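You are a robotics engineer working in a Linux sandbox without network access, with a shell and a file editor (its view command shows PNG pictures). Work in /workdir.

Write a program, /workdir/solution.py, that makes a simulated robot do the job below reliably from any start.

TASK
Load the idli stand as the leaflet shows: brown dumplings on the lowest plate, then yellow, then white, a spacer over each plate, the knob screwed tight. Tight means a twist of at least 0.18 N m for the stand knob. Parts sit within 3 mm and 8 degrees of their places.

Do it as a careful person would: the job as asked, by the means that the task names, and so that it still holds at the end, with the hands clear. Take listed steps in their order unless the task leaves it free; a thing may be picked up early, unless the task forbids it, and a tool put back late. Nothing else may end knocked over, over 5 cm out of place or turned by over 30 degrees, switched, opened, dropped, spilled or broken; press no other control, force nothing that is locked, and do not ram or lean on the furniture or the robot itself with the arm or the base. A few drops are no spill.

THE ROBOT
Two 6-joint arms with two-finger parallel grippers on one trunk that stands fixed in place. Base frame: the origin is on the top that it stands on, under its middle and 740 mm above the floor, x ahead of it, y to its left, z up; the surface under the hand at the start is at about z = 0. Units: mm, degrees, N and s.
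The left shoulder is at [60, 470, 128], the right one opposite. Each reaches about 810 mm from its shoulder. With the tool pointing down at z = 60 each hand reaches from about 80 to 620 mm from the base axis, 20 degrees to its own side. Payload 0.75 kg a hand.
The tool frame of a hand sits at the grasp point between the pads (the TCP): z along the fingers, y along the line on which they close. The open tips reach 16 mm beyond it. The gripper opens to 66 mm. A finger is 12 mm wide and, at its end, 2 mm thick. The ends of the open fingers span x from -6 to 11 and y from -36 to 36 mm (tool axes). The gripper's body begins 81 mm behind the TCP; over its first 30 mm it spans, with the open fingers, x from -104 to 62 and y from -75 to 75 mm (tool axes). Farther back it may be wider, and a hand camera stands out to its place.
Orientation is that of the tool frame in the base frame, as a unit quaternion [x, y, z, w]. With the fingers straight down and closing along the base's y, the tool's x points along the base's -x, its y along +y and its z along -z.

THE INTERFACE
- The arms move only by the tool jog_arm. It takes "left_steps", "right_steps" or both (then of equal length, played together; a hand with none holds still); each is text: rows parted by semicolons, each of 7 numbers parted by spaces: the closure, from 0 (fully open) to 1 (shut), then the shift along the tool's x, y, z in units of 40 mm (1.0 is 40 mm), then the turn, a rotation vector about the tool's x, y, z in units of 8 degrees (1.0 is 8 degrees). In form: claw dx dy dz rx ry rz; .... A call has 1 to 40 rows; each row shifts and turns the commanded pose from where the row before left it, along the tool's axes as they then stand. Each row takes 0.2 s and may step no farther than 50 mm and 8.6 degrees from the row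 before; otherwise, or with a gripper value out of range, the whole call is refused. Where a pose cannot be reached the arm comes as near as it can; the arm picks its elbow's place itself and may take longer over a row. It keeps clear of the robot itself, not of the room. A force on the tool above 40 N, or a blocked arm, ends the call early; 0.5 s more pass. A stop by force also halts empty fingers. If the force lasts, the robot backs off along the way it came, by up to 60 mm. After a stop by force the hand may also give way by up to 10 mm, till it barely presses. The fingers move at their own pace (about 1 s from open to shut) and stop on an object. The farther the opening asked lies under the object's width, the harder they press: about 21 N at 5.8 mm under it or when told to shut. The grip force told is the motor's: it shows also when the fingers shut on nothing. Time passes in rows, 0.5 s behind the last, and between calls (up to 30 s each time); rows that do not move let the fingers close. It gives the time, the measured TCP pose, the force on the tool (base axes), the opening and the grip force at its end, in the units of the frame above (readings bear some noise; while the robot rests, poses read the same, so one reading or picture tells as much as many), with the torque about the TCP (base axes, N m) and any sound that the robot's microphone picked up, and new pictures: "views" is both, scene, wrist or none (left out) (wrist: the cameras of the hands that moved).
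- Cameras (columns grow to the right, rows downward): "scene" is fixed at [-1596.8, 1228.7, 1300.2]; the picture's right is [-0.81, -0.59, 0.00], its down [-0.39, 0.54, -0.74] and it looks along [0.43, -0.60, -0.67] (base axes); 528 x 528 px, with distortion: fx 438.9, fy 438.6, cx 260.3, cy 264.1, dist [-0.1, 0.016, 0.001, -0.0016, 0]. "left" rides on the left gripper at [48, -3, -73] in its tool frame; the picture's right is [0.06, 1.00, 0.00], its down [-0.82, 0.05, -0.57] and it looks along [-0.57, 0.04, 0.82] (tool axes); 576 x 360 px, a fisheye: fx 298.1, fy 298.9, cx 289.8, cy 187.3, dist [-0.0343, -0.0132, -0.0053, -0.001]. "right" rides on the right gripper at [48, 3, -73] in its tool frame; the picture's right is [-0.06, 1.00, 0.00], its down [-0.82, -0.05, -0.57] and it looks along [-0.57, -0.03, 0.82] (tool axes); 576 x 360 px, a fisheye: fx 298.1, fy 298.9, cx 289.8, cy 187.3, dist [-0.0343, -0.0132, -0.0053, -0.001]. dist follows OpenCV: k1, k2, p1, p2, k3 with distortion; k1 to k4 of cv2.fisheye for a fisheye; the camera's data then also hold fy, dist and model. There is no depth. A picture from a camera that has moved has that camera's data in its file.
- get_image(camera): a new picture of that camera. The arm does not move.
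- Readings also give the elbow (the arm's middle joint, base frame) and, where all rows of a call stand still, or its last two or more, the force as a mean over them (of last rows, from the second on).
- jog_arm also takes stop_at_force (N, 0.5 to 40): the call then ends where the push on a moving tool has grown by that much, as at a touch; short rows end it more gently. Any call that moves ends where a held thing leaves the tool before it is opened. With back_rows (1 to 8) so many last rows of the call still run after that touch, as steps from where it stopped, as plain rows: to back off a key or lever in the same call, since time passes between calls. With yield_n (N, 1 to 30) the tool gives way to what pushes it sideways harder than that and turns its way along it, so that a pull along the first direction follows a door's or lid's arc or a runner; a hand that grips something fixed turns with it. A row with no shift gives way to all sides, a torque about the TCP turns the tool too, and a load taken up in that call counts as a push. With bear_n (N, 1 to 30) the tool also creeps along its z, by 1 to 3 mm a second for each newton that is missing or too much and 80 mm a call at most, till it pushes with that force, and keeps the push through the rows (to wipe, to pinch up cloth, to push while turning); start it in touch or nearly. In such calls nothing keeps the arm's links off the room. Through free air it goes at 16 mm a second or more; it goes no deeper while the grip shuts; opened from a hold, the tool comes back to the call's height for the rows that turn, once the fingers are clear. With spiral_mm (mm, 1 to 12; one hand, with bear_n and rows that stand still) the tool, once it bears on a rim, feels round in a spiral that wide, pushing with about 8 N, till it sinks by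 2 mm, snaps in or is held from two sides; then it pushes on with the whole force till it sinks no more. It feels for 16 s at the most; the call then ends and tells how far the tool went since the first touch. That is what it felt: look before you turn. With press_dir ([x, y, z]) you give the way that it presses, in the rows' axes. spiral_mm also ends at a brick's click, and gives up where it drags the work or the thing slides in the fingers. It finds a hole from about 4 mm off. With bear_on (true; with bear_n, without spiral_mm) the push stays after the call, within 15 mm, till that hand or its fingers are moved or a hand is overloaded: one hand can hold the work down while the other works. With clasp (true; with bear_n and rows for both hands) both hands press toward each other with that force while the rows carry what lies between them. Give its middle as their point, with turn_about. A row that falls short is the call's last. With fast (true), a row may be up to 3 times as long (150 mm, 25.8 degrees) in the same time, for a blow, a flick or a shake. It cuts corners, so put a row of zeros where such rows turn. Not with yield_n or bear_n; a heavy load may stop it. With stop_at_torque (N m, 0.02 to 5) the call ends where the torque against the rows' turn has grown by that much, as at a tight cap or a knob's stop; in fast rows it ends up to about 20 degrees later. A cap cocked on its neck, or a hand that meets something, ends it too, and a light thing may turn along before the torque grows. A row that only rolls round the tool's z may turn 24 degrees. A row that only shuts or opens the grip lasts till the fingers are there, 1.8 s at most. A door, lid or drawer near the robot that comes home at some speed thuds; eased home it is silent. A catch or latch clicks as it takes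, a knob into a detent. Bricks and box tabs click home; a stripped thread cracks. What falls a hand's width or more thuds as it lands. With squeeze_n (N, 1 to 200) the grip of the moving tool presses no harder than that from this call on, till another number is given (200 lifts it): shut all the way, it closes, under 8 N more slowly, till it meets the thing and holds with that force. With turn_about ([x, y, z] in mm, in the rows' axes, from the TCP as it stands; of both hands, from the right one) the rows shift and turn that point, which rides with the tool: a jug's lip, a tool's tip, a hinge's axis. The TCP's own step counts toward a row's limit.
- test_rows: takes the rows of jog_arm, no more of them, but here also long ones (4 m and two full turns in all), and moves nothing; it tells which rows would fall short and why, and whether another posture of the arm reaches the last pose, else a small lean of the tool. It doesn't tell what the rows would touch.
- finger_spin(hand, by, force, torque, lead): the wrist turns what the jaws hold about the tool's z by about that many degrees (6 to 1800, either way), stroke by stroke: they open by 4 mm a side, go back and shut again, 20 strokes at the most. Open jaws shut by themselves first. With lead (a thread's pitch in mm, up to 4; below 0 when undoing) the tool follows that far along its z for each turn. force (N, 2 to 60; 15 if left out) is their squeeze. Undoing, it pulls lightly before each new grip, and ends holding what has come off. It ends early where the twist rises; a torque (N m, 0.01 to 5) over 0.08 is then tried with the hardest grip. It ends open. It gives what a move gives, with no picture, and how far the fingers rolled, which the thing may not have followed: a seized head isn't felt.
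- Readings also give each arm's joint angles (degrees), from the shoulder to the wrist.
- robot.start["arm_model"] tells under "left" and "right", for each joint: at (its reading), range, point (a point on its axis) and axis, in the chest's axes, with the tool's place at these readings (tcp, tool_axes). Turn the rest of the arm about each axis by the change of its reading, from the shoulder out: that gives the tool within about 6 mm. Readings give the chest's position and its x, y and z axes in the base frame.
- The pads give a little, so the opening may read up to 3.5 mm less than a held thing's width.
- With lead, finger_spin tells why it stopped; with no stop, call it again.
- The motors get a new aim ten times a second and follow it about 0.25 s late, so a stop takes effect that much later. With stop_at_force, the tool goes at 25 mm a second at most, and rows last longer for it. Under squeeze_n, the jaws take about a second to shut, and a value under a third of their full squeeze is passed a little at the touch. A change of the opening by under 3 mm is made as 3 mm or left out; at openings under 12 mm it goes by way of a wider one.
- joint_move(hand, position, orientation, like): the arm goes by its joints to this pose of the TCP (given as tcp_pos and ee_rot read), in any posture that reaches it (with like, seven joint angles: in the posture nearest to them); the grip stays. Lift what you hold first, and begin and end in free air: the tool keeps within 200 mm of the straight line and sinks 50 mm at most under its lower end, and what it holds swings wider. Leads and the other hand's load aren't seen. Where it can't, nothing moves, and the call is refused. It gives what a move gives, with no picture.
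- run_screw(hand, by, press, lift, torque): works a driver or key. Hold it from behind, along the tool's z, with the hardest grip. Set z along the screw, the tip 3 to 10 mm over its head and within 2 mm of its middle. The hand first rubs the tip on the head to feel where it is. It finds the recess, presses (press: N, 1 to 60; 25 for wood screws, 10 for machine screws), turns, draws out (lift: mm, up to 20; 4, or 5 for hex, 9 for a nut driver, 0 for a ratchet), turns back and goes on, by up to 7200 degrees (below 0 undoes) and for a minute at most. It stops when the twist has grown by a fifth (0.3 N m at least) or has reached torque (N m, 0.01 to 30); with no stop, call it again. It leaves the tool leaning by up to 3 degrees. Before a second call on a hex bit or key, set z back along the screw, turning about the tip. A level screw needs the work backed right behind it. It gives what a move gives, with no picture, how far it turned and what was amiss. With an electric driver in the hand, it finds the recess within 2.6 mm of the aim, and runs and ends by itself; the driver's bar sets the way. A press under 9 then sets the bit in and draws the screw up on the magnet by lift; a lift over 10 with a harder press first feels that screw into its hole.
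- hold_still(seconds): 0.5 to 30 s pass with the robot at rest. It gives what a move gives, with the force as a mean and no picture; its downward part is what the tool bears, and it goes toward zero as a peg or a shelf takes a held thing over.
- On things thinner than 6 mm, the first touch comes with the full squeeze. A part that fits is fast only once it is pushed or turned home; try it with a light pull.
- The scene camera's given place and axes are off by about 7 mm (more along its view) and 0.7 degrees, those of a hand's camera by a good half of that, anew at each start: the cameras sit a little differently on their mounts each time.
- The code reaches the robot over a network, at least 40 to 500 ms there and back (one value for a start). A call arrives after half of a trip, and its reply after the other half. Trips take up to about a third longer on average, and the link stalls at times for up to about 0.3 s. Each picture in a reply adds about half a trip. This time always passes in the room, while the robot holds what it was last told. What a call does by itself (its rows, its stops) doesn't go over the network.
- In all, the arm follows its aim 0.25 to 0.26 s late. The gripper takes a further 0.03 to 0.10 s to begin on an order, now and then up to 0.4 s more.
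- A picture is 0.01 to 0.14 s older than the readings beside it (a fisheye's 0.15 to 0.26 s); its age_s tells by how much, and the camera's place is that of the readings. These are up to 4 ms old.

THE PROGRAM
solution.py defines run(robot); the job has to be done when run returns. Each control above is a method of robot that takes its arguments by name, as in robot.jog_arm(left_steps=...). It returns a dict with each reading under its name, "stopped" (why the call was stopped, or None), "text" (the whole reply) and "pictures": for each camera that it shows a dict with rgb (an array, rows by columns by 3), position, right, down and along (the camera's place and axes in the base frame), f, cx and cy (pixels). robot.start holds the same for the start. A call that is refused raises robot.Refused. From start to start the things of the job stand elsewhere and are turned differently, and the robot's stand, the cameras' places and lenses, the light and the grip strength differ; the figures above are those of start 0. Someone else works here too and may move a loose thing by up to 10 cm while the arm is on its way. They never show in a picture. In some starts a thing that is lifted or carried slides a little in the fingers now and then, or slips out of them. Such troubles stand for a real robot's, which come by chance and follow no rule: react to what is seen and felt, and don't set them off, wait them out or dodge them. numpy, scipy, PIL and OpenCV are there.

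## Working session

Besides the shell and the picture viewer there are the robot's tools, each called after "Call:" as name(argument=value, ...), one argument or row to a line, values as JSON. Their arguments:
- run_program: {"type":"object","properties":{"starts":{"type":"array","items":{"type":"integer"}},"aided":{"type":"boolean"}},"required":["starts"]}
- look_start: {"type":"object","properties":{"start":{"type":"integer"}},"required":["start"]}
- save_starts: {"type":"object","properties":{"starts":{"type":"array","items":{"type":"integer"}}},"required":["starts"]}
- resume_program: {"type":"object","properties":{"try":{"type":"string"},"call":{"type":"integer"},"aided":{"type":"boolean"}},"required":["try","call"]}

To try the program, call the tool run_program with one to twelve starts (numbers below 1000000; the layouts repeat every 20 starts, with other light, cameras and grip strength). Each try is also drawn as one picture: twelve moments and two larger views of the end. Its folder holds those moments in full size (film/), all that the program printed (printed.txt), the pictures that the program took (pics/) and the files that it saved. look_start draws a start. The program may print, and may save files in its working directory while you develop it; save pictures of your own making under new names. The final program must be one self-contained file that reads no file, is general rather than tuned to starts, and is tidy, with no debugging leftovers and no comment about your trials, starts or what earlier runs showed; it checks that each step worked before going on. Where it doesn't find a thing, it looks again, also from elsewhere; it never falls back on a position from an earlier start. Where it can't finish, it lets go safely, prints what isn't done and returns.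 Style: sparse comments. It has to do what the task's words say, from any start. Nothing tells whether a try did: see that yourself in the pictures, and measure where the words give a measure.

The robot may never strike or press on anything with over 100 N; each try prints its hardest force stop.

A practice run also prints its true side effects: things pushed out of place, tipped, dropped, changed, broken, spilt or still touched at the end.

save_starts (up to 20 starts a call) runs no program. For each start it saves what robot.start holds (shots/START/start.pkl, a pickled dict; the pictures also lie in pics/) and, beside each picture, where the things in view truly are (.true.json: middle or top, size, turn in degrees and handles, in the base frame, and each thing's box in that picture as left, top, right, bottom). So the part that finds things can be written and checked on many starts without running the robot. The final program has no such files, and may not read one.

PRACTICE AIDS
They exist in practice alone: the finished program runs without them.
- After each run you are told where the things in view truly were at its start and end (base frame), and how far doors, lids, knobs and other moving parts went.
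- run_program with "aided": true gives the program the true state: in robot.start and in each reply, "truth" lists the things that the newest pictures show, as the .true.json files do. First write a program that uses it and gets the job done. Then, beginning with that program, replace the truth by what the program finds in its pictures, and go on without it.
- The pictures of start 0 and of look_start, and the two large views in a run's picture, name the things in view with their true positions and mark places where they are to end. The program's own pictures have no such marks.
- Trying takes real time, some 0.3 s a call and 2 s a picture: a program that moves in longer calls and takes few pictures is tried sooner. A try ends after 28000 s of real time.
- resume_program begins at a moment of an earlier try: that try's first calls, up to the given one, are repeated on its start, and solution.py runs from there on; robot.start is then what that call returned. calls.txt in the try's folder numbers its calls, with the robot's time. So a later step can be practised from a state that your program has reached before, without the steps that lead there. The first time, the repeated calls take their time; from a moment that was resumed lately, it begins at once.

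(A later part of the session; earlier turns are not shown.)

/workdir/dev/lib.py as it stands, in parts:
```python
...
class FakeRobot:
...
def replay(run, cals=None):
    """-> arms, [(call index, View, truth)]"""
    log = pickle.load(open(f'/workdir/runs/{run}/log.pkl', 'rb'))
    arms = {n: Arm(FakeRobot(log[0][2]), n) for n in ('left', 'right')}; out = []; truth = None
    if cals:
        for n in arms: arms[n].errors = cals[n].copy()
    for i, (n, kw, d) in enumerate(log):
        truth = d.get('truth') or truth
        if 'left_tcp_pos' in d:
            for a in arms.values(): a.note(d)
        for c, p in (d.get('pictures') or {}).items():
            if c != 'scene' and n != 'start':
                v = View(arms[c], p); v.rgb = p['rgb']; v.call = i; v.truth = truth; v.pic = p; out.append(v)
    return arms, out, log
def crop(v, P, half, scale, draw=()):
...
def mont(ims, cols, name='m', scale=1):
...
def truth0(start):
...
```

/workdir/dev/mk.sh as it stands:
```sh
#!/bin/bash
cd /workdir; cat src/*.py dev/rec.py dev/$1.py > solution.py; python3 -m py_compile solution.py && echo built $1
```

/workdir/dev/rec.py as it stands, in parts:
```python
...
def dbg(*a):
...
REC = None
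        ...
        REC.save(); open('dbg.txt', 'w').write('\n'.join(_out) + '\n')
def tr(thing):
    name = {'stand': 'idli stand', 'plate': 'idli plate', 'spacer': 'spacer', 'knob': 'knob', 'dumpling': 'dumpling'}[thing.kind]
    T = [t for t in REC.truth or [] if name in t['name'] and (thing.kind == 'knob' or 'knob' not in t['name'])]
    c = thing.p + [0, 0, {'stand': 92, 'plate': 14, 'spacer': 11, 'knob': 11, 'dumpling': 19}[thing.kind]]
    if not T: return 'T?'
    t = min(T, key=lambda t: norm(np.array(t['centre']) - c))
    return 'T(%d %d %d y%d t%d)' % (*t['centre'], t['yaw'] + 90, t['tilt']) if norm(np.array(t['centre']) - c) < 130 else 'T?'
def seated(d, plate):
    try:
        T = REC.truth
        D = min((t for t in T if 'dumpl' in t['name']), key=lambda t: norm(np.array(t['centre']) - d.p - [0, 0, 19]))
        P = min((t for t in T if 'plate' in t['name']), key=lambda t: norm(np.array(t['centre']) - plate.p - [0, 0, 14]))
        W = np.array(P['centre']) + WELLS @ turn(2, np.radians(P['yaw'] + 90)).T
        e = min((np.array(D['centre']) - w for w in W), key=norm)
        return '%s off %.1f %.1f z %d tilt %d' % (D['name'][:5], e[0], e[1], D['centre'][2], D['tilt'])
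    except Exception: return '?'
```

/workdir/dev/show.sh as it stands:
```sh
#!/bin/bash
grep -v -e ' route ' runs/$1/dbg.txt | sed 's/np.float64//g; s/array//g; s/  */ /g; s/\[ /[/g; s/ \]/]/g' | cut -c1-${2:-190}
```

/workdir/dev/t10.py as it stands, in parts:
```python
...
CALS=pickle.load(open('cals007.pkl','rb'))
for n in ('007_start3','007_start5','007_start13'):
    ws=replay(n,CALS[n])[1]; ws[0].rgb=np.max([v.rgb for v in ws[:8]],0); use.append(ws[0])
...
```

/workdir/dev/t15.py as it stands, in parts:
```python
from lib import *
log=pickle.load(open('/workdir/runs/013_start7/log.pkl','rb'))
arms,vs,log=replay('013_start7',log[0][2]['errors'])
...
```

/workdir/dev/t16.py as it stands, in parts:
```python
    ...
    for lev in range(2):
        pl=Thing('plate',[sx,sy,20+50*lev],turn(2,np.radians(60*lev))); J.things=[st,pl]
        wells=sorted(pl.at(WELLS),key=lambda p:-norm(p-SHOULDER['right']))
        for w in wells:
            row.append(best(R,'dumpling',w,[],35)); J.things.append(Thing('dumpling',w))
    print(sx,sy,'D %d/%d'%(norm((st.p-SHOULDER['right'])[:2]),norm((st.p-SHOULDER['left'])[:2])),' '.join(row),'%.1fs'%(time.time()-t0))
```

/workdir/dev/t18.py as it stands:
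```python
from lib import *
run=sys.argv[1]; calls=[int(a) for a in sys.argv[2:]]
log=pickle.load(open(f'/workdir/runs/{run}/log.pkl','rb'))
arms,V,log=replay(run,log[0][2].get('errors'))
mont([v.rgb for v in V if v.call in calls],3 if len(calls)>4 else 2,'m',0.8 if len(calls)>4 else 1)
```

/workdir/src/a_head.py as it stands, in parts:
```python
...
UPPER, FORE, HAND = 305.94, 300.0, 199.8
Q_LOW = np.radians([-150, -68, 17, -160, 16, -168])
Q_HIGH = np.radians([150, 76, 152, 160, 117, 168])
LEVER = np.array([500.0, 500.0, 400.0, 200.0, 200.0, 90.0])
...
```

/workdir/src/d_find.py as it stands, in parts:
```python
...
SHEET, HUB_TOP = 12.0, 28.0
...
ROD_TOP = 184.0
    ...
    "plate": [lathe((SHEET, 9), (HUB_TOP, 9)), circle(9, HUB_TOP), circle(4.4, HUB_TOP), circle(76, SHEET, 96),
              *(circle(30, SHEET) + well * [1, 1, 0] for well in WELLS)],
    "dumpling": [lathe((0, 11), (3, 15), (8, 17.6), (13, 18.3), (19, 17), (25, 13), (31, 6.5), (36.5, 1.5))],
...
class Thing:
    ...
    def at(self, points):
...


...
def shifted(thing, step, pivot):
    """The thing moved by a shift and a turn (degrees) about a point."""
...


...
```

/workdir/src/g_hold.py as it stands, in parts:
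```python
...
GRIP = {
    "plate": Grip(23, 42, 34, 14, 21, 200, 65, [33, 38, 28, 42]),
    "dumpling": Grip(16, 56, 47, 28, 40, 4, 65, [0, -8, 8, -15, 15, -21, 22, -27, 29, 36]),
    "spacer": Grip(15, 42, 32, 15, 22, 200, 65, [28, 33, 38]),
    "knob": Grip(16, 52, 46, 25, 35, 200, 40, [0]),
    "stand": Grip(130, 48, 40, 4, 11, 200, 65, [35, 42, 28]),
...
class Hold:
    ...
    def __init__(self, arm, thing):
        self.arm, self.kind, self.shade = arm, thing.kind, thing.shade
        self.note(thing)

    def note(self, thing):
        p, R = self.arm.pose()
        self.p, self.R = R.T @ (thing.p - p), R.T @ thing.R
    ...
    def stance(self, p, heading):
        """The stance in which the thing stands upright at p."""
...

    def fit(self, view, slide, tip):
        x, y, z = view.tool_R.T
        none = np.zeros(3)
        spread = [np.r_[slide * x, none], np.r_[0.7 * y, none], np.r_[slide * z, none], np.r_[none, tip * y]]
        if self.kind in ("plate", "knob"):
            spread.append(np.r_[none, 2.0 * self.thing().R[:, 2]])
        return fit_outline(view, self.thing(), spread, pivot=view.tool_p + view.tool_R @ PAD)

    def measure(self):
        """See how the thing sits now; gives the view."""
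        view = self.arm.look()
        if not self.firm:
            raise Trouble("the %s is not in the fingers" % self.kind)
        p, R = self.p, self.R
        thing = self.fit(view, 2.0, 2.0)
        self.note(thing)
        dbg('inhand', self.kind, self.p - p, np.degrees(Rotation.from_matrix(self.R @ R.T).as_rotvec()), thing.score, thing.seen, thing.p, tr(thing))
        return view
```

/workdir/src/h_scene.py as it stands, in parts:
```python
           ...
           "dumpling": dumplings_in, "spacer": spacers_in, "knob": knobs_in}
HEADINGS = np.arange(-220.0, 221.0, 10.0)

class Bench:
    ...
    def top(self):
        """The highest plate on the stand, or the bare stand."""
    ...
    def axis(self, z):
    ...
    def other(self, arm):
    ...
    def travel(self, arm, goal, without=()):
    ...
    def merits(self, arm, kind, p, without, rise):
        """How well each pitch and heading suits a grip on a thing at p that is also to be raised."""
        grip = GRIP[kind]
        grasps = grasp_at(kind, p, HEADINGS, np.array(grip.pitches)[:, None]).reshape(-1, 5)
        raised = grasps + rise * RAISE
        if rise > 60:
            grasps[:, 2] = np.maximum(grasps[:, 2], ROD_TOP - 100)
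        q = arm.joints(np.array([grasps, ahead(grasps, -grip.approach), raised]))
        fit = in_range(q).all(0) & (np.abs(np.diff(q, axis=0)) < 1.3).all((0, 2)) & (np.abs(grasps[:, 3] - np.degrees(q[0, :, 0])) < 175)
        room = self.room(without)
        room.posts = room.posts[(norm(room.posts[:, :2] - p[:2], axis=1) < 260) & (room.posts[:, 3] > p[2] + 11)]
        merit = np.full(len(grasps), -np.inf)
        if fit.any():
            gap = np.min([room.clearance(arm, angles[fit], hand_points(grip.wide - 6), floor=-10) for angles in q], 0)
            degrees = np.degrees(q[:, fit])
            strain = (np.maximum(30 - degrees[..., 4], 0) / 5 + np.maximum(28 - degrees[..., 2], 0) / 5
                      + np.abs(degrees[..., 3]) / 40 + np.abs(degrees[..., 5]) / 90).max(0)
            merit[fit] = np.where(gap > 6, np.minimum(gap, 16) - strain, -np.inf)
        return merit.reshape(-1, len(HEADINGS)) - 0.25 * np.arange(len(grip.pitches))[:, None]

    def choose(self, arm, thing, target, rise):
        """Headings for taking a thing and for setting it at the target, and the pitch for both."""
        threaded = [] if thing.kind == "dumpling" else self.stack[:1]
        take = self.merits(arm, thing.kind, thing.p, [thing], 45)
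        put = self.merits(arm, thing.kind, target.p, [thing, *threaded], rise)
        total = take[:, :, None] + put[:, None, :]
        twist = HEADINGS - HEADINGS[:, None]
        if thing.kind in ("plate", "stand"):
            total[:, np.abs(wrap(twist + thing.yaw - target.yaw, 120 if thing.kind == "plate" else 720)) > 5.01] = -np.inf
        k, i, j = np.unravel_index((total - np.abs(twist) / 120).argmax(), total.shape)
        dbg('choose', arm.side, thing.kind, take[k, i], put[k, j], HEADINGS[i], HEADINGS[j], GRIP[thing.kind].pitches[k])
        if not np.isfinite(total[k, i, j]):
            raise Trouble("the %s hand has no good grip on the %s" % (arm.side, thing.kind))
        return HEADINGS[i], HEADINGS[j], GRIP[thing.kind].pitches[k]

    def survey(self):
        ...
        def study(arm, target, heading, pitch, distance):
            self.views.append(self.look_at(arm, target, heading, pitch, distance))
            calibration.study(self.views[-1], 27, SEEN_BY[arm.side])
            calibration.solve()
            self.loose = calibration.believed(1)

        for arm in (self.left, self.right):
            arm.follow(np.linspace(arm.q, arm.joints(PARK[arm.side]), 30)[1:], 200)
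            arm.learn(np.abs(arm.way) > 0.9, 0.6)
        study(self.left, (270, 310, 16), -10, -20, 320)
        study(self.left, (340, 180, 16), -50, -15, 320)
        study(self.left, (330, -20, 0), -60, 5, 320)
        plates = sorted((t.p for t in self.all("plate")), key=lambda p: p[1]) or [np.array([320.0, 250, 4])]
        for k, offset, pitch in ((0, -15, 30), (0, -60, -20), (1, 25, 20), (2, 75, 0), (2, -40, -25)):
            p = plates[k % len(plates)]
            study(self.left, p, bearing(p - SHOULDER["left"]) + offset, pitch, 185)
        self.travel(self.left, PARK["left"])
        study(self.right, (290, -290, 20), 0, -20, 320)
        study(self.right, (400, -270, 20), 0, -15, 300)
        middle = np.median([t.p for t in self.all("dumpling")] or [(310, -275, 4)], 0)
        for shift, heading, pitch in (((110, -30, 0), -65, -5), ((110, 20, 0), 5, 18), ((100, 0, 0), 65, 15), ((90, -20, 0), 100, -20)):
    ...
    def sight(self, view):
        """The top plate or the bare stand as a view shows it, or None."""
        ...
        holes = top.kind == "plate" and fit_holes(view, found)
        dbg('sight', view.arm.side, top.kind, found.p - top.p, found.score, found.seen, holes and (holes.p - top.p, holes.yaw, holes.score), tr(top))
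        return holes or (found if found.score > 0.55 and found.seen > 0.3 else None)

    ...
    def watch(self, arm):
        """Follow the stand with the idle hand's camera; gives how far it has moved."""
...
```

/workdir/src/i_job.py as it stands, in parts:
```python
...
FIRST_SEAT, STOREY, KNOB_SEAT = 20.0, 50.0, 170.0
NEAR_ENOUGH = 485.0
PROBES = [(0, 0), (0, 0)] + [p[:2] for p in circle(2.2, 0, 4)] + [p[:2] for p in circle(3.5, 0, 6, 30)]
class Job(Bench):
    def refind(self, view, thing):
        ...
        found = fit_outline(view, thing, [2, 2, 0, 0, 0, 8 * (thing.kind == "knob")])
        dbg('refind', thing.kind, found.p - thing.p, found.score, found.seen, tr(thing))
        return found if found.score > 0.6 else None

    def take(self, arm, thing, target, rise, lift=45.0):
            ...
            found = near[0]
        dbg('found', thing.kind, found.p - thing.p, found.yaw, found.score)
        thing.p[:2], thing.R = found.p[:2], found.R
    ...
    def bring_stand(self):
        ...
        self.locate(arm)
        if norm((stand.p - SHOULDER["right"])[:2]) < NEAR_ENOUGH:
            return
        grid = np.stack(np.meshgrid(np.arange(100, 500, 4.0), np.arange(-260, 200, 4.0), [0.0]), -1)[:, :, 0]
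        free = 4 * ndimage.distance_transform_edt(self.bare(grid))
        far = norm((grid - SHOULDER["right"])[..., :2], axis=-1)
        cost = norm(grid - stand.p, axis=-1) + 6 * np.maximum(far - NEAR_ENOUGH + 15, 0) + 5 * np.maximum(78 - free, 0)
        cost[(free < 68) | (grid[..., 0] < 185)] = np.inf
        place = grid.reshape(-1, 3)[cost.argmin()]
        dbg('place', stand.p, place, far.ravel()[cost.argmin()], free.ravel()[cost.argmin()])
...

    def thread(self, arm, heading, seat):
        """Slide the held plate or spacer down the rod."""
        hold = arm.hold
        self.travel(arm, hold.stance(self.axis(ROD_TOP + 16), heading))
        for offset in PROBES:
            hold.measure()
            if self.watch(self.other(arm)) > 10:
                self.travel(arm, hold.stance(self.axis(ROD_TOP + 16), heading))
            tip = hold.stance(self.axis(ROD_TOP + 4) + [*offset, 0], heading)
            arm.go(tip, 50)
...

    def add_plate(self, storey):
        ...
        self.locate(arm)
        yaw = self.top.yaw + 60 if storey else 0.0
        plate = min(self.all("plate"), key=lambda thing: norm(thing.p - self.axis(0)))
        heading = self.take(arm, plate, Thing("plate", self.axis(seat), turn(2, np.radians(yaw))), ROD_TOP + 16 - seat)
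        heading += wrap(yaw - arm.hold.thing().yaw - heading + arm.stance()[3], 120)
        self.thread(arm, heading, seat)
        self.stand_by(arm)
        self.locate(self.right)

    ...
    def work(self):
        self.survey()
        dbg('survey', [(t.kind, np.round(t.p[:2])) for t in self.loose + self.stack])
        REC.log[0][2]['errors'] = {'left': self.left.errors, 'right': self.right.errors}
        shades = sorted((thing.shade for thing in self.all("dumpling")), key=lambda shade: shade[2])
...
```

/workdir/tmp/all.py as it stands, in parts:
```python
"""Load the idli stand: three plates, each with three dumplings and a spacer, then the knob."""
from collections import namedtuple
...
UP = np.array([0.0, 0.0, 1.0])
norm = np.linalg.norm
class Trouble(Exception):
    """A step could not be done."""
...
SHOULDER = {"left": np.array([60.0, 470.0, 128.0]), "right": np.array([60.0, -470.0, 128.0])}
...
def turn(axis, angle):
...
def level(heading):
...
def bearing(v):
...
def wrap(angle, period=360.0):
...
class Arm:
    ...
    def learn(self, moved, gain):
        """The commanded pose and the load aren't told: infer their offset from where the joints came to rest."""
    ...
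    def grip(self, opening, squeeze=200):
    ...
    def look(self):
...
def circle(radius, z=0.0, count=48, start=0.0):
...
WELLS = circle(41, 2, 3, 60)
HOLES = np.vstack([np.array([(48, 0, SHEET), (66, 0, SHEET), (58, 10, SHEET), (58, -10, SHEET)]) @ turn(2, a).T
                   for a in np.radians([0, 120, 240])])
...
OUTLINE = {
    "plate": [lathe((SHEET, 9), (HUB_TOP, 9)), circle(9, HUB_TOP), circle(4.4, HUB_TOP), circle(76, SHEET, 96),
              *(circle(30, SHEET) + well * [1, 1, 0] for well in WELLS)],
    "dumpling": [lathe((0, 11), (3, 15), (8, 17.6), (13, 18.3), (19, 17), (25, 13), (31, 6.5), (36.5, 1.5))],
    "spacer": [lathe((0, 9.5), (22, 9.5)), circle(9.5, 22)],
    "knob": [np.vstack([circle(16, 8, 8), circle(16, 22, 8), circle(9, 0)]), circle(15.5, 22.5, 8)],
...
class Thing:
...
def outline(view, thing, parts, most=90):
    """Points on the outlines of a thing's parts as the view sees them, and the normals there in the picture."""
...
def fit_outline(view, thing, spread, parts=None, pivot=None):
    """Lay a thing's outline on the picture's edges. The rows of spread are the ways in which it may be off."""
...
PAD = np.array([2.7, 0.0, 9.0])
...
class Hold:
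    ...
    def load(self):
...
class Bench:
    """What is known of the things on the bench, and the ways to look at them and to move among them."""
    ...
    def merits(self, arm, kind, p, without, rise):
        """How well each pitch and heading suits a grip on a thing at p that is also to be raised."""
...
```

```bash
cd /workdir && dev/show.sh 015_start0 150 | cut -d' ' -f4-
```

```text
180 0 45 0 (([170., 0., 45., 180., 0.]), '3.0')
180 0 45 -45 (([134.35028843, -134.35028843, 45. , 180. ,

180 0 100 0 (([170., 0., 100., 180., 0.]), '5.0')
180 0 100 -45 (([134.35028843, -134.35028843, 100. , 180. ,

180 0 160 0 (([170., 0., 160., 180., 0.]), '6.0')
180 0 160 -45 (([134.35028843, -134.35028843, 160. , 180. ,

180 0 230 0 (([170., 0., 230., 180., 0.]), '7.0')
180 0 230 -45 (([141.42135624, -141.42135624, 230. , 180. ,

180 -27 45 0 (([260., 0., 45., 180., -27.]), '4.0')
180 -27 45 -45 (([205.06096654, -205.06096654, 45. , 180. ,

180 -27 100 0 (([260., 0., 100., 180., -27.]), '5.0')
180 -27 100 -45 (([205.06096654, -205.06096654, 100. , 180. ,

180 -27 160 0 (([260., 0., 160., 180., -27.]), '6.0')
180 -27 160 -45 (([212.13203436, -212.13203436, 160. , 180. ,

180 -27 230 0 (([260., 0., 230., 180., -27.]), '7.0')
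180 -27 230 -45 (([212.13203436, -212.13203436, 230. , 180. ,

0 0 45 0 (([170., 0., 45., 0., 0.]), '4.0')
0 0 45 -45 (([134.35028843, -134.35028843, 45. , 0. ,

0 0 100 0 (([170., 0., 100., 0., 0.]), '5.0')
0 0 100 -45 (([134.35028843, -134.35028843, 100. , 0. ,

0 0 160 0 (([170., 0., 160., 0., 0.]), '5.0')
0 0 160 -45 (([134.35028843, -134.35028843, 160. , 0. ,

0 0 230 0 (([170., 0., 230., 0., 0.]), '7.0')
0 0 230 -45 (([141.42135624, -141.42135624, 230. , 0. ,

90 0 45 0 (([170., 0., 45., 90., 0.]), '4.0')
90 0 45 -45 (([134.35028843, -134.35028843, 45. , 90. ,

90 0 100 0 (([170., 0., 100., 90., 0.]), '5.0')
90 0 100 -45 (([134.35028843, -134.35028843, 100. , 90. ,

90 0 160 0 (([170., 0., 160., 90., 0.]), '6.0')
90 0 160 -45 (([134.35028843, -134.35028843, 160. , 90. ,

90 0 230 0 (([170., 0., 230., 90., 0.]), '7.0')
90 0 230 -45 (([141.42135624, -141.42135624, 230. , 90. ,

135 -15 45 0 (([210., 0., 45., 135., -15.]), '10.0')
135 -15 45 -45 (([169.70562748, -169.70562748, 45. , 135. ,

135 -15 100 0 (([210., 0., 100., 135., -15.]), '11.0')
135 -15 100 -45 (([169.70562748, -169.70562748, 100. , 135. ,

135 -15 160 0 (([210., 0., 160., 135., -15.]), '11.0')
135 -15 160 -45 (([176.7766953, -176.7766953, 160. , 135. ,

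135 -15 230 0 (([210., 0., 230., 135., -15.]), '13.0')
135 -15 230 -45 (([176.7766953, -176.7766953, 230. , 135. ,

90 30 45 0 (([140., 0., 45., 90., 30.]), '11.0')
90 30 45 -45 (([113.13708499, -113.13708499, 45. , 90. ,

90 30 100 0 (([140., 0., 100., 90., 30.]), '11.0')
90 30 100 -45 (([113.13708499, -113.13708499, 100. , 90. ,

90 30 160 0 (([140., 0., 160., 90., 30.]), '12.0')
90 30 160 -45 (([120.2081528, -120.2081528, 160. , 90. ,

90 30 230 0 (([140., 0., 230., 90., 30.]), '13.0')
90 30 230 -45 (([120.2081528, -120.2081528, 230. , 90. ,
```

```bash
cd /workdir && sed -i 's/Q_LOW = np.radians(\[-150,/Q_LOW = np.radians([-74,/; s/Q_HIGH = np.radians(\[150,/Q_HIGH = np.radians([74,/' src/a_head.py && sed -i 's/J=Job(/J=Bench(/; s/J.things=\[st,pl\]/J.stack=[st,pl]/; s/J.things.append/J.stack.append/; s/for sx,sy in .*/for sx,sy in [(230,-110),(230,-70),(260,-70),(300,-70),(220,-30),(240,-30),(260,-30),(280,-30),(200,-10),(230,-10),(250,-10),(270,-10),(230,10),(250,10)]:/' dev/t16.py && cd dev && python3 t16.py
```

```text
Traceback (most recent call last):
  File "/workdir/dev/t16.py", line 13, in <module>
    row.append(best(R,'dumpling',w,[],35)); J.stack.append(Thing('dumpling',w))
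               ~~~~^^^^^^^^^^^^^^^^^^^^^^
  File "/workdir/dev/t16.py", line 6, in best
    m=J.merits(arm,kind,np.array(p,float),wo,rise); k,i=np.unravel_index(m.argmax(),m.shape); return '%5.1f(%4d,%3d)'%(m[k,i],HEADINGS[i],PITCHES[kind][k])
                                                                                                                                          ^^^^^^^
NameError: name 'PITCHES' is not defined
```

```bash
cd /workdir/dev && sed -i 's/PITCHES\[kind\]/GRIP[kind].pitches/' t16.py && python3 t16.py
```

```text
230 -110 D 398/604  14.1(  70,-27)   8.5( 220, -8)  12.6( -50,-27)  13.9( -60,  8)  13.9( 180,  8)  15.4(  60,  8) 0.2s
230 -70 D 434/566  11.2(  20,-27)  -inf(-220,  0)  12.5( -50,-27)  13.1( -90, 15)  14.0( 180,  8)  15.4(  60,  8) 0.2s
260 -70 D 447/575   9.7( 100, -8)   9.3( 140, -8)  12.6( -50,-27)  13.9( -60,  8)  13.9( 180,  8)  15.4(  60,  8) 0.2s
300 -70 D 466/590   9.7(  20, -8)  12.6( -50,-27)  10.4( 220,-27)  13.9( 180,  8)  13.9( -60,  8)  15.5(  60,  8) 0.2s
220 -30 D 468/524   9.8( 100, -8)  -inf(-220,  0)  12.5( -50,-27)   7.0( -60,  0)  14.0( 180,  8)  15.3(  60,  8) 0.2s
240 -30 D 475/531   9.8( 100, -8)  -inf(-220,  0)  12.5( -50,-27)  12.0( -70,  8)  14.0( 180,  8)  15.4(  60,  8) 0.2s
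260 -30 D 483/538   9.7( 100, -8)   8.5( 220, -8)  12.5( -50,-27)  13.9( -60,  8)  14.0( 180,  8)  15.4(  60,  8) 0.2s
280 -30 D 491/546   9.0(  20, -8)   9.3( 140, -8)  12.6( -50,-27)  13.9( -60,  8)  14.0( 180,  8)  15.4(  60,  8) 0.2s
200 -10 D 480/500   9.5(  20, -8)  -inf(-220,  0)  12.4( -50,-27)  -inf(-220,  0)  14.0( 180,  8)  14.9(  80, 15) 0.1s
230 -10 D 490/509   9.5(  20, -8)  -inf(-220,  0)  12.5( -50,-27)   7.0( -60,  0)  14.0( 180,  8)  15.3(  60,  8) 0.2s
250 -10 D 497/516   8.3(  20, -8)  -inf(-220,  0)  12.5( -50,-27)  12.7( -60,  8)  14.0( 180,  8)  15.4(  60,  8) 0.2s
270 -10 D 505/523  -inf(-220,  0)   8.5( 220, -8)  12.5( -50,-27)  10.8( -50,  8)  13.8( 180,  8)  15.4(  60,  8) 0.2s
230 10 D 509/490  -inf(-220,  0)  -inf(-220,  0)  12.5( -50,-27)   7.0( -60,  0)  14.0( 180,  8)  15.3(  60,  8) 0.2s
250 10 D 516/497  -inf(-220,  0)  -inf(-220,  0)  12.5( -50,-27)   6.8( -60,  0)  13.6( 150, 15)  15.3(  60,  8) 0.2s
```

```bash
cd /workdir/dev && python3 - <<'E'
from lib import *
print([[t['yaw'] for t in truth0(s) if t['name']=='idli stand'] for s in range(20)])
print([[t['yaw'] for t in truth0(s) if t['name']=='idli plate'] for s in range(20)])
arms,V,log=replay('007_start3')
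E
ls /workdir/tmp/*.png | head -40; cat /workdir/start0/pics/000_left.json | head -c 600
```

```text
[[-98.0], [-106.0], [-103.0], [-71.0], [-101.0], [-101.0], [-89.0], [-87.0], [-88.0], [-109.0], [-85.0], [-90.0], [-97.0], [-114.0], [-107.0], [-90.0], [-91.0], [-89.0], [-108.0], [-91.0]]
[[-90.0, -90.0, -90.0], [-90.0, -90.0, -90.0], [-90.0, -90.0, -90.0], [-89.0, -89.0, -89.0], [-90.0, -90.0, -90.0], [-90.0, -90.0, -90.0], [-89.0, -89.0, -89.0], [-90.0, -90.0, -90.0], [-90.0, -90.0, -90.0], [-90.0, -90.0, -90.0], [-90.0, -90.0, -90.0], [-89.0, -89.0, -89.0], [-90.0, -90.0, -90.0], [-89.0, -89.0, -89.0], [-90.0, -90.0, -90.0], [-90.0, -90.0, -90.0], [-89.0, -89.0, -89.0], [-89.0, -89.0, -89.0], [-89.0, -89.0, -89.0], [-89.0, -89.0, -89.0]]
/workdir/tmp/m.png
/workdir/tmp/m2.png
/workdir/tmp/ov0.png
/workdir/tmp/ov1.png
/workdir/tmp/ov2.png
/workdir/tmp/ov3.png
{"position": [239.6, 4.1, 287.0], "right": [-0.0506, 0.9985, 0.0208], "down": [0.8231, 0.03, 0.5671], "along": [0.5656, 0.0458, -0.8233], "f": 298.1, "cx": 289.8, "cy": 187.3, "fy": 298.9, "dist": [-0.0343, -0.0132, -0.0053, -0.001], "model": "fisheye", "age_s": 0.234}
```

```bash
cd /workdir/dev && cat > t19.py <<'E'
from lib import *
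start=pickle.load(open('/workdir/shots/0/start.pkl','rb'))
J=Bench(FakeRobot(start)); R=J.right; L=J.left
for sx,sy in [(300,-110),(300,-70),(260,-30),(300,-30),(330,-30),(260,-10),(290,-10),(270,10),(300,10),(380,-60)]:
    st=Thing('stand',[sx,sy,0]); far=bearing(st.p-SHOULDER['right'])
    print(sx,sy,'D %d far %d knob %.1f'%(norm((st.p-SHOULDER['right'])[:2]),far,J.merits(R,'knob',np.array([sx,sy,170.]),[],30).max()))
    for lev in range(2):
        J.stack=[st,Thing('plate',[sx,sy,20+50*lev])]
        print('   ',' '.join('%4.0f'%max(J.merits(R,'dumpling',st.p+41*level(far+a)+(22+50*lev)*UP,[],35).max(),-9) for a in range(0,360,15)))
print('   ',' '.join('%4d'%a for a in range(0,360,15)))
E
python3 t19.py
```

```text
300 -110 D 432 far 56 knob -inf
      11   11   13   13   13   13   11   10   11   11   12   12   11   12   12   12   13   13   13   13   12   11   11   10
      13   13   14   14   14   14   14   14   15   15   15   15   15   15   15   15   14   14   14   14   14   14   14   14
300 -70 D 466 far 59 knob 16.0
      10   11   11   11   13   11   11   11   10   11   12   12   11   12   12   12   13   13   13   12   11   11   10   11
      10   13   14   14   14   14   14   14   15   15   15   15   15   15   15   15   15   14   14   14   14   14   14   14
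260 -30 D 483 far 65 knob 16.0
       8   10    8   10    8   10    7    8    6    5   10   10   11   12   12   12   13   13   13   13   12   11   11   10
       7    9   12   14   14   14   10   11   15   15   15   15   15   15   15   15   14   14   14   14   14   14   12    9
300 -30 D 501 far 61 knob 15.8
       6    7   10   10    9   10   10   11    9   11   12   12   11   12   12   12   13   13   13   12   11   11    9    8
       6    7    7   12   13   14   14   14   15   15   15   15   15   15   15   15   15   14   14   14   14   12    7    7
330 -30 D 516 far 58 knob -inf
       6    7    8   10    9   10    9   11   10   12   12   12   12   12   12   12   13   13   11   10    9   10    7    7
      -9   -9    5    9   13   14   14   14   15   15   15   15   15   15   15   15   15   14   14   14   13    7    5   -9
260 -10 D 501 far 66 knob 16.0
       7    7    8    8    8   10    7    6    6    5   10   10   12   12   12   12   13   13   13   13   11   11   11    8
       7    6    7   10   14   10    7    7   11   15   15   15   15   15   15   15   14   14   14   14   13   11    8    6
290 -10 D 514 far 63 knob 13.4
       7    6    8    9    7    9    9   10    8    8   10   12   12   12   12   12   13   13   13   12   10   10    7    6
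      -9    4    5    7   10   14   14   14   14   15   15   15   15   15   15   15   15   14   14   14   14    9    5    4
270 10 D 523 far 66 knob -inf
       6    5    7    8    7    6    7    8    6    5   10   10   12   12   12   12   13   13   13   13   11    9    7    5
      -9   -9   -9    4    9    7    7   11   12   15   15   15   15   15   15   15   15   14   14   14   13    6   -9   -9
300 10 D 536 far 63 knob -inf
      -9   -9   -9    7    7    8    7    9    8    8   12   12   12   12   12   12   13   13   13   11   10    8   -9   -9
      -9   -9   -9   -9    4   10   14   14   15   15   15   15   15   15   15   15   15   14   14   14    9    3   -9   -9
380 -60 D 520 far 52 knob -inf
       6    6    7   10   11   13   13   13   13   12   12   12   12   12   12   12   12   10    9    7   -9   -9    3    7
      -9   -9   -9    7   13   14   14   14   15   15   15   15   15   15   15   15   15   14   14   14   13    6   -9   -9
       0   15   30   45   60   75   90  105  120  135  150  165  180  195  210  225  240  255  270  285  300  315  330  345
```

```bash
cd /workdir/dev && cat > t20.py <<'E'
from lib import *
import lib
def held(run,call):
    log=pickle.load(open(f'/workdir/runs/{run}/log.pkl','rb')); arms,V,log=replay(run,log[0][2].get('errors'))
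    return [v for v in V if v.call in call]
ims=[]
P0=OUTLINE['plate']; B=[circle(15.5,2.5)+w*[1,1,0] for w in WELLS]; H=[circle(2,0,12)+h for h in HOLES]
for run,calls,yaw in (('014_start0',[90],0),('013_start7',[65,68,71,82,94,107,120],0)):
  for v in held(run,calls):
    T=[t for t in v.truth if 'plate' in t['name']]; t=min(T,key=lambda t:norm(np.array(t['centre'])-v.tool_p))
    pad=v.tool_p+v.tool_R@PAD; th=Thing('plate',pad-23*UP,turn(2,np.radians(0)))
    x,y,z=v.tool_R.T; n=np.zeros(3); res=[]
    for name,parts in (('base',P0),('+bottoms',P0+B),('+holes',P0+H)):
        out=[]
        for y0 in (-20,-10,0,10,20):
            th.R=turn(2,np.radians(t['yaw']+90+y0+3))
            f=fit_outline(v,th,[np.r_[2*x,n],np.r_[.7*y,n],np.r_[2*z,n],np.r_[n,2.5*y],np.r_[n,4*UP]],parts,pad); out.append(f)
        f=max(out,key=lambda f:f.score); res.append(f)
        print(run,v.call,name,'%.2f'%f.score,f.p-th.p,'dyaw %.1f tilt %.1f/%d'%(wrap(f.yaw-t['yaw']-90,120),np.degrees(np.arccos(f.R[2,2])),t['tilt']),np.array([o.score for o in out]))
    if v.call in (90,71,94,120): ims.append(crop(v,(288,110),160,2,[outline(v,res[0],P0+B+H)[0]])[100:520])
mont(ims,2)
E
python3 t20.py
```

```text
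014_start0 90 base 0.50 [-1.02  1.67  0.54] dyaw -0.5 tilt 0.7/0 [0.41 0.5  0.5  0.42 0.41]
014_start0 90 +bottoms 0.40 [-0.78  1.37  0.47] dyaw 0.3 tilt 0.7/0 [0.29 0.4  0.4  0.3  0.3 ]
014_start0 90 +holes 0.52 [-0.72  1.34  0.41] dyaw 0.5 tilt 0.7/0 [0.34 0.52 0.52 0.38 0.37]
013_start7 65 base 0.71 [-0.03  0.23  0.88] dyaw -0.2 tilt 0.2/0 [0.51 0.71 0.71 0.71 0.52]
013_start7 65 +bottoms 0.58 [-0.16  0.33  0.85] dyaw -0.7 tilt 0.0/0 [0.58 0.58 0.58 0.39 0.39]
013_start7 65 +holes 0.75 [-0.05  0.22  0.87] dyaw -0.1 tilt 0.2/0 [0.46 0.75 0.75 0.74 0.43]
013_start7 68 base 0.69 [-0.2   0.23  1.01] dyaw 0.3 tilt 0.4/0 [0.46 0.68 0.69 0.69 0.48]
013_start7 68 +bottoms 0.56 [-0.34  0.28  0.98] dyaw -0.7 tilt 0.2/0 [0.56 0.55 0.55 0.55 0.36]
013_start7 68 +holes 0.73 [-0.27  0.18  0.98] dyaw 0.0 tilt 0.3/0 [0.43 0.72 0.73 0.72 0.4 ]
013_start7 71 base 0.55 [0.14 0.57 0.88] dyaw -0.7 tilt 0.8/1 [0.39 0.55 0.55 0.4  0.41]
013_start7 71 +bottoms 0.43 [0.2  0.39 0.86] dyaw -0.6 tilt 0.6/1 [0.3  0.42 0.43 0.3  0.3 ]
013_start7 71 +holes 0.62 [0.21 0.49 0.89] dyaw -0.3 tilt 0.7/1 [0.35 0.61 0.62 0.32 0.35]
013_start7 82 base 0.52 [0.29 0.28 0.87] dyaw -0.5 tilt 0.5/1 [0.37 0.52 0.52 0.38 0.39]
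013_start7 82 +bottoms 0.40 [0.39 0.13 0.88] dyaw -0.2 tilt 0.5/1 [0.25 0.39 0.4  0.29 0.28]
013_start7 82 +holes 0.60 [0.36 0.28 0.85] dyaw -0.2 tilt 0.4/1 [0.34 0.59 0.6  0.3  0.33]
013_start7 94 base 0.47 [-0.66  1.99  1.11] dyaw -1.3 tilt 4.5/5 [0.35 0.47 0.41 0.39 0.38]
013_start7 94 +bottoms 0.37 [-0.51  1.76  0.99] dyaw -0.4 tilt 4.8/5 [0.26 0.37 0.33 0.32 0.28]
013_start7 94 +holes 0.54 [-0.6   1.82  0.95] dyaw -0.5 tilt 5.1/5 [0.3  0.54 0.52 0.31 0.28]
013_start7 107 base 0.43 [-0.8   1.9   1.25] dyaw -1.0 tilt 4.7/5 [0.35 0.43 0.39 0.37 0.36]
013_start7 107 +bottoms 0.31 [-0.71  2.16  2.59] dyaw 1.3 tilt 0.8/5 [0.25 0.3  0.31 0.3  0.27]
013_start7 107 +holes 0.50 [-0.34  1.75  0.53] dyaw 0.5 tilt 5.6/5 [0.32 0.49 0.5  0.3  0.27]
013_start7 120 base 0.49 [-1.    3.62  1.03] dyaw 0.3 tilt 7.4/7 [0.39 0.48 0.49 0.39 0.4 ]
013_start7 120 +bottoms 0.35 [-1.07  3.91  1.5 ] dyaw 1.9 tilt 5.8/7 [0.27 0.35 0.35 0.34 0.25]
013_start7 120 +holes 0.58 [-0.88  3.41  0.88] dyaw 0.6 tilt 7.3/7 [0.27 0.45 0.58 0.3  0.32]
```

View /workdir/tmp/m.png

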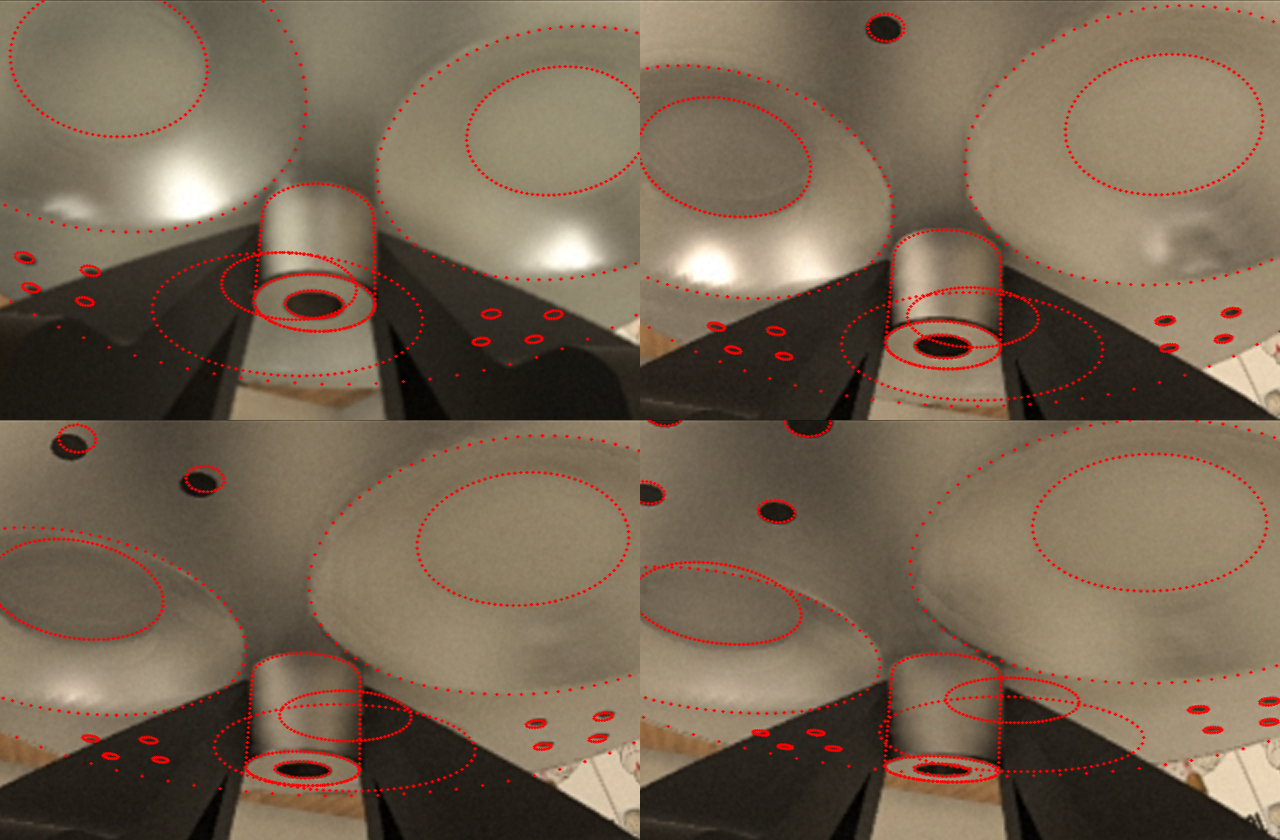

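```bash
cd /workdir && python3 - <<'E'
def sub(f,*pairs):
    s=open(f).read()
    for a,b in zip(pairs[::2],pairs[1::2]):
        assert a in s,(f,a)
        s=s.replace(a,b)
    open(f,'w').write(s)
open('dev/ed.py','w').write('''def sub(f,*pairs):
    f='/workdir/src/'+f if '/' not in f else f
    s=open(f).read()
    for a,b in zip(pairs[::2],pairs[1::2]):
        assert s.count(a)==1,(f,s.count(a),a)
        s=s.replace(a,b)
    open(f,'w').write(s)
''')
sub('src/d_find.py','''              *(circle(30, SHEET) + well * [1, 1, 0] for well in WELLS)],''','''              *(circle(30, SHEET) + well * [1, 1, 0] for well in WELLS), *(circle(2, 0, 12) + hole for hole in HOLES)],''')
s=open('src/g_hold.py').read()
s=s[:s.index('    def fit(self')]+'''    def measure(self):
        """See how the thing sits now; gives the view."""
        view = self.arm.look()
        if not self.firm:
            raise Trouble("the %s is not in the fingers" % self.kind)
        thing, pad, none = self.thing(), view.tool_p + view.tool_R @ PAD, np.zeros(3)
        x, y, z = view.tool_R.T
        spin, tip, sink = np.r_[none, thing.R[:, 2]], np.r_[none, y], np.r_[-UP, none]
        if self.kind == "dumpling":
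            spread, slips = [np.r_[0.6 * x, none], np.r_[0.6 * y, none], 0.8 * sink], [0 * spin]
        else:
            spread = [np.r_[1.5 * x, none], np.r_[0.6 * y, none], np.r_[1.5 * z, none], 2 * tip]
            slips = [0 * spin, 4 * sink, 7 * tip, -7 * tip]
        if self.kind in ("plate", "knob"):
            spread.append(4 * spin)
            slips += [angle * spin for angle in (-18, -9, 9, 18)]
        fits = [fit_outline(view, shifted(thing, slip, pad), spread, pivot=pad) for slip in slips]
        p, R = self.p, self.R
        thing = max(fits, key=lambda fit: fit.score + 0.02 * (fit is fits[0]))
        self.note(thing)
        dbg('inhand', self.kind, self.p - p, np.degrees(Rotation.from_matrix(self.R @ R.T).as_rotvec()), thing.score, fits[0].score, tr(thing))
        return view
'''
s=s.replace('''        self.note(thing)

    def note(self, thing):''','''        self.note(thing)
        self.p[1] -= (self.p + GRIP[self.kind].height * self.R[:, 2])[1]

    def note(self, thing):''').replace("[0, -8, 8, -15, 15, -21, 22, -27, 29, 36]","[0, -5, 5, -10, 10, -15, 15, -21, 22, -27, 29, 36]")
open('src/g_hold.py','w').write(s)
sub('src/h_scene.py','HEADINGS = np.arange(-220.0, 221.0, 10.0)','HEADINGS = np.arange(-220.0, 221.0, 5.0)',
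 '- 0.25 * np.arange(len(grip.pitches))[:, None]','- 0.2 * np.arange(len(grip.pitches))[:, None]',
 '120 if thing.kind == "plate" else 720)) > 5.01]','120 if thing.kind == "plate" else 720)) > 2.6]',
 "holes and (holes.p - top.p, holes.yaw, holes.score), tr(top))","*((holes.p - top.p, holes.yaw, int(holes.score), tr(holes)) if holes else (tr(found),)))")
sub('src/i_job.py','''        if norm((stand.p - SHOULDER["right"])[:2]) < NEAR_ENOUGH:
            return
''','''        if norm((stand.p - SHOULDER["right"])[:2]) < NEAR_ENOUGH and stand.p[0] > 275:
            return
''','''        cost = norm(grid - stand.p, axis=-1) + 6 * np.maximum(far - NEAR_ENOUGH + 15, 0) + 5 * np.maximum(78 - free, 0)
        cost[(free < 68) | (grid[..., 0] < 185)] = np.inf
''','''        cost = norm(grid - stand.p, axis=-1) + 8 * np.maximum(far - NEAR_ENOUGH + 15, 0) + 4 * np.maximum(290 - grid[..., 0], 0)
        cost = np.where(free < 66, np.inf, cost + 8 * np.maximum(76 - free, 0))
''','''    def thread(self, arm, heading, seat):
        """Slide the held plate or spacer down the rod."""
        hold = arm.hold
        self.travel(arm, hold.stance(self.axis(ROD_TOP + 16), heading))
        for offset in PROBES:
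            hold.measure()
            if self.watch(self.other(arm)) > 10:
                self.travel(arm, hold.stance(self.axis(ROD_TOP + 16), heading))
''','''    def best_yaw(self):
        """The first plate's yaw at which the right hand gets best into the wells of the two low plates."""
        angles = np.arange(0, 360, 15)
        merits = np.array([[self.merits(self.right, "dumpling", self.axis(FIRST_SEAT + STOREY * storey + 2) + 41 * level(angle), [], 35).max()
                            for angle in angles + 60 * (1 - storey)] for storey in (0, 1)])
        worst = merits.reshape(6, -1).min(0)
        dbg('yaws', worst)
        return angles[(worst - np.abs(wrap(angles[:8], 120)) / 100).argmax()]

    def thread(self, arm, heading, seat, yaw=None):
        """Slide the held plate or spacer down the rod."""
        hold = arm.hold

        def aim():
            return heading if yaw is None else heading + wrap(yaw - hold.thing().yaw + arm.stance()[3] - heading, 120)

        self.travel(arm, hold.stance(self.axis(ROD_TOP + 16), aim()))
        for offset in PROBES:
            hold.measure()
            heading = aim()
            if self.watch(self.other(arm)) > 10 or abs(heading - arm.stance()[3]) > 4:
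                self.travel(arm, hold.stance(self.axis(ROD_TOP + 16), heading))
''','''        yaw = self.top.yaw + 60 if storey else 0.0
''','''        yaw = self.top.yaw + 60 if storey else self.best_yaw()
''','''        heading += wrap(yaw - arm.hold.thing().yaw - heading + arm.stance()[3], 120)
        self.thread(arm, heading, seat)
''','''        self.thread(arm, heading, seat, yaw)
''','''        arm.learn(np.abs(arm.way) > 0.9, 0.6)
        return then
''','''        arm.learn(np.abs(arm.way) > 0.9, 0.6)
        if thing.kind != "stand":
            arm.hold.measure()
        return then
''','''        dbg('survey', [(t.kind, np.round(t.p[:2])) for t in self.loose + self.stack])
''','''        gauge(self.loose)
''',"dbg('found', thing.kind, found.p - thing.p, found.yaw, found.score)","dbg('found', thing.kind, found.p - thing.p, found.score, tr(found))",
 "        dbg('refind', thing.kind, found.p - thing.p, found.score, found.seen, tr(thing))\n","        dbg('refind', thing.kind, found.p - thing.p, found.score, found.seen, tr(found))\n")
s=open('dev/rec.py').read()
s=s[:s.index('def tr(thing)')]+'''_MID = {'stand': 92, 'plate': 14, 'spacer': 11, 'knob': 11.5, 'dumpling': 18.7}
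_G = [1 + 0j, 0j]
def _kind(t): return next((k for k in ('knob', 'stand', 'plate', 'spacer', 'dumpling') if k in t['name']), None)
def _mine(t):
    c = _G[0] * complex(*t['centre'][:2]) + _G[1]; return np.array([c.real, c.imag, t['centre'][2]])
def gauge(things):
    first = {}
    for n, kw, d in REC.log:
        for t in d.get('truth') or []: first[(t['name'], tuple(t['centre']))] = t
    A = []
    for th in things:
        T = [t for t in first.values() if _kind(t) == th.kind]
        if T:
            t = min(T, key=lambda t: norm(np.array(t['centre'][:2]) - th.p[:2]))
            if norm(np.array(t['centre'][:2]) - th.p[:2]) < 14: A.append((complex(*t['centre'][:2]), complex(*th.p[:2])))
    if len(A) > 3:
        A = np.array(A); _G[:] = np.linalg.lstsq(np.c_[A[:, 0], np.ones(len(A))], A[:, 1], rcond=None)[0]
    dbg('survey', {k: sum(t.kind == k for t in things) for k in _MID}, 'matched', len(A))
def tr(thing):
    T = [t for t in REC.truth or [] if _kind(t) == thing.kind]
    c = thing.at([0, 0, _MID[thing.kind]])
    if not T: return 'T?'
    t = min(T, key=lambda t: norm(_mine(t) - c)); e = _mine(t) - c
    yaw = ' y%.0f' % wrap(t['yaw'] + 90 - thing.yaw + np.degrees(np.angle(_G[0])), 120) if thing.kind == 'plate' else ''
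    return 'T(%.1f %.1f %.1f%s t%d)' % (*e, yaw, t['tilt']) if norm(e) < 130 else 'T?'
'''+s[s.index('def seated'):]
open('dev/rec.py','w').write(s)
E
dev/mk.sh x3
```

```text
built x3
```

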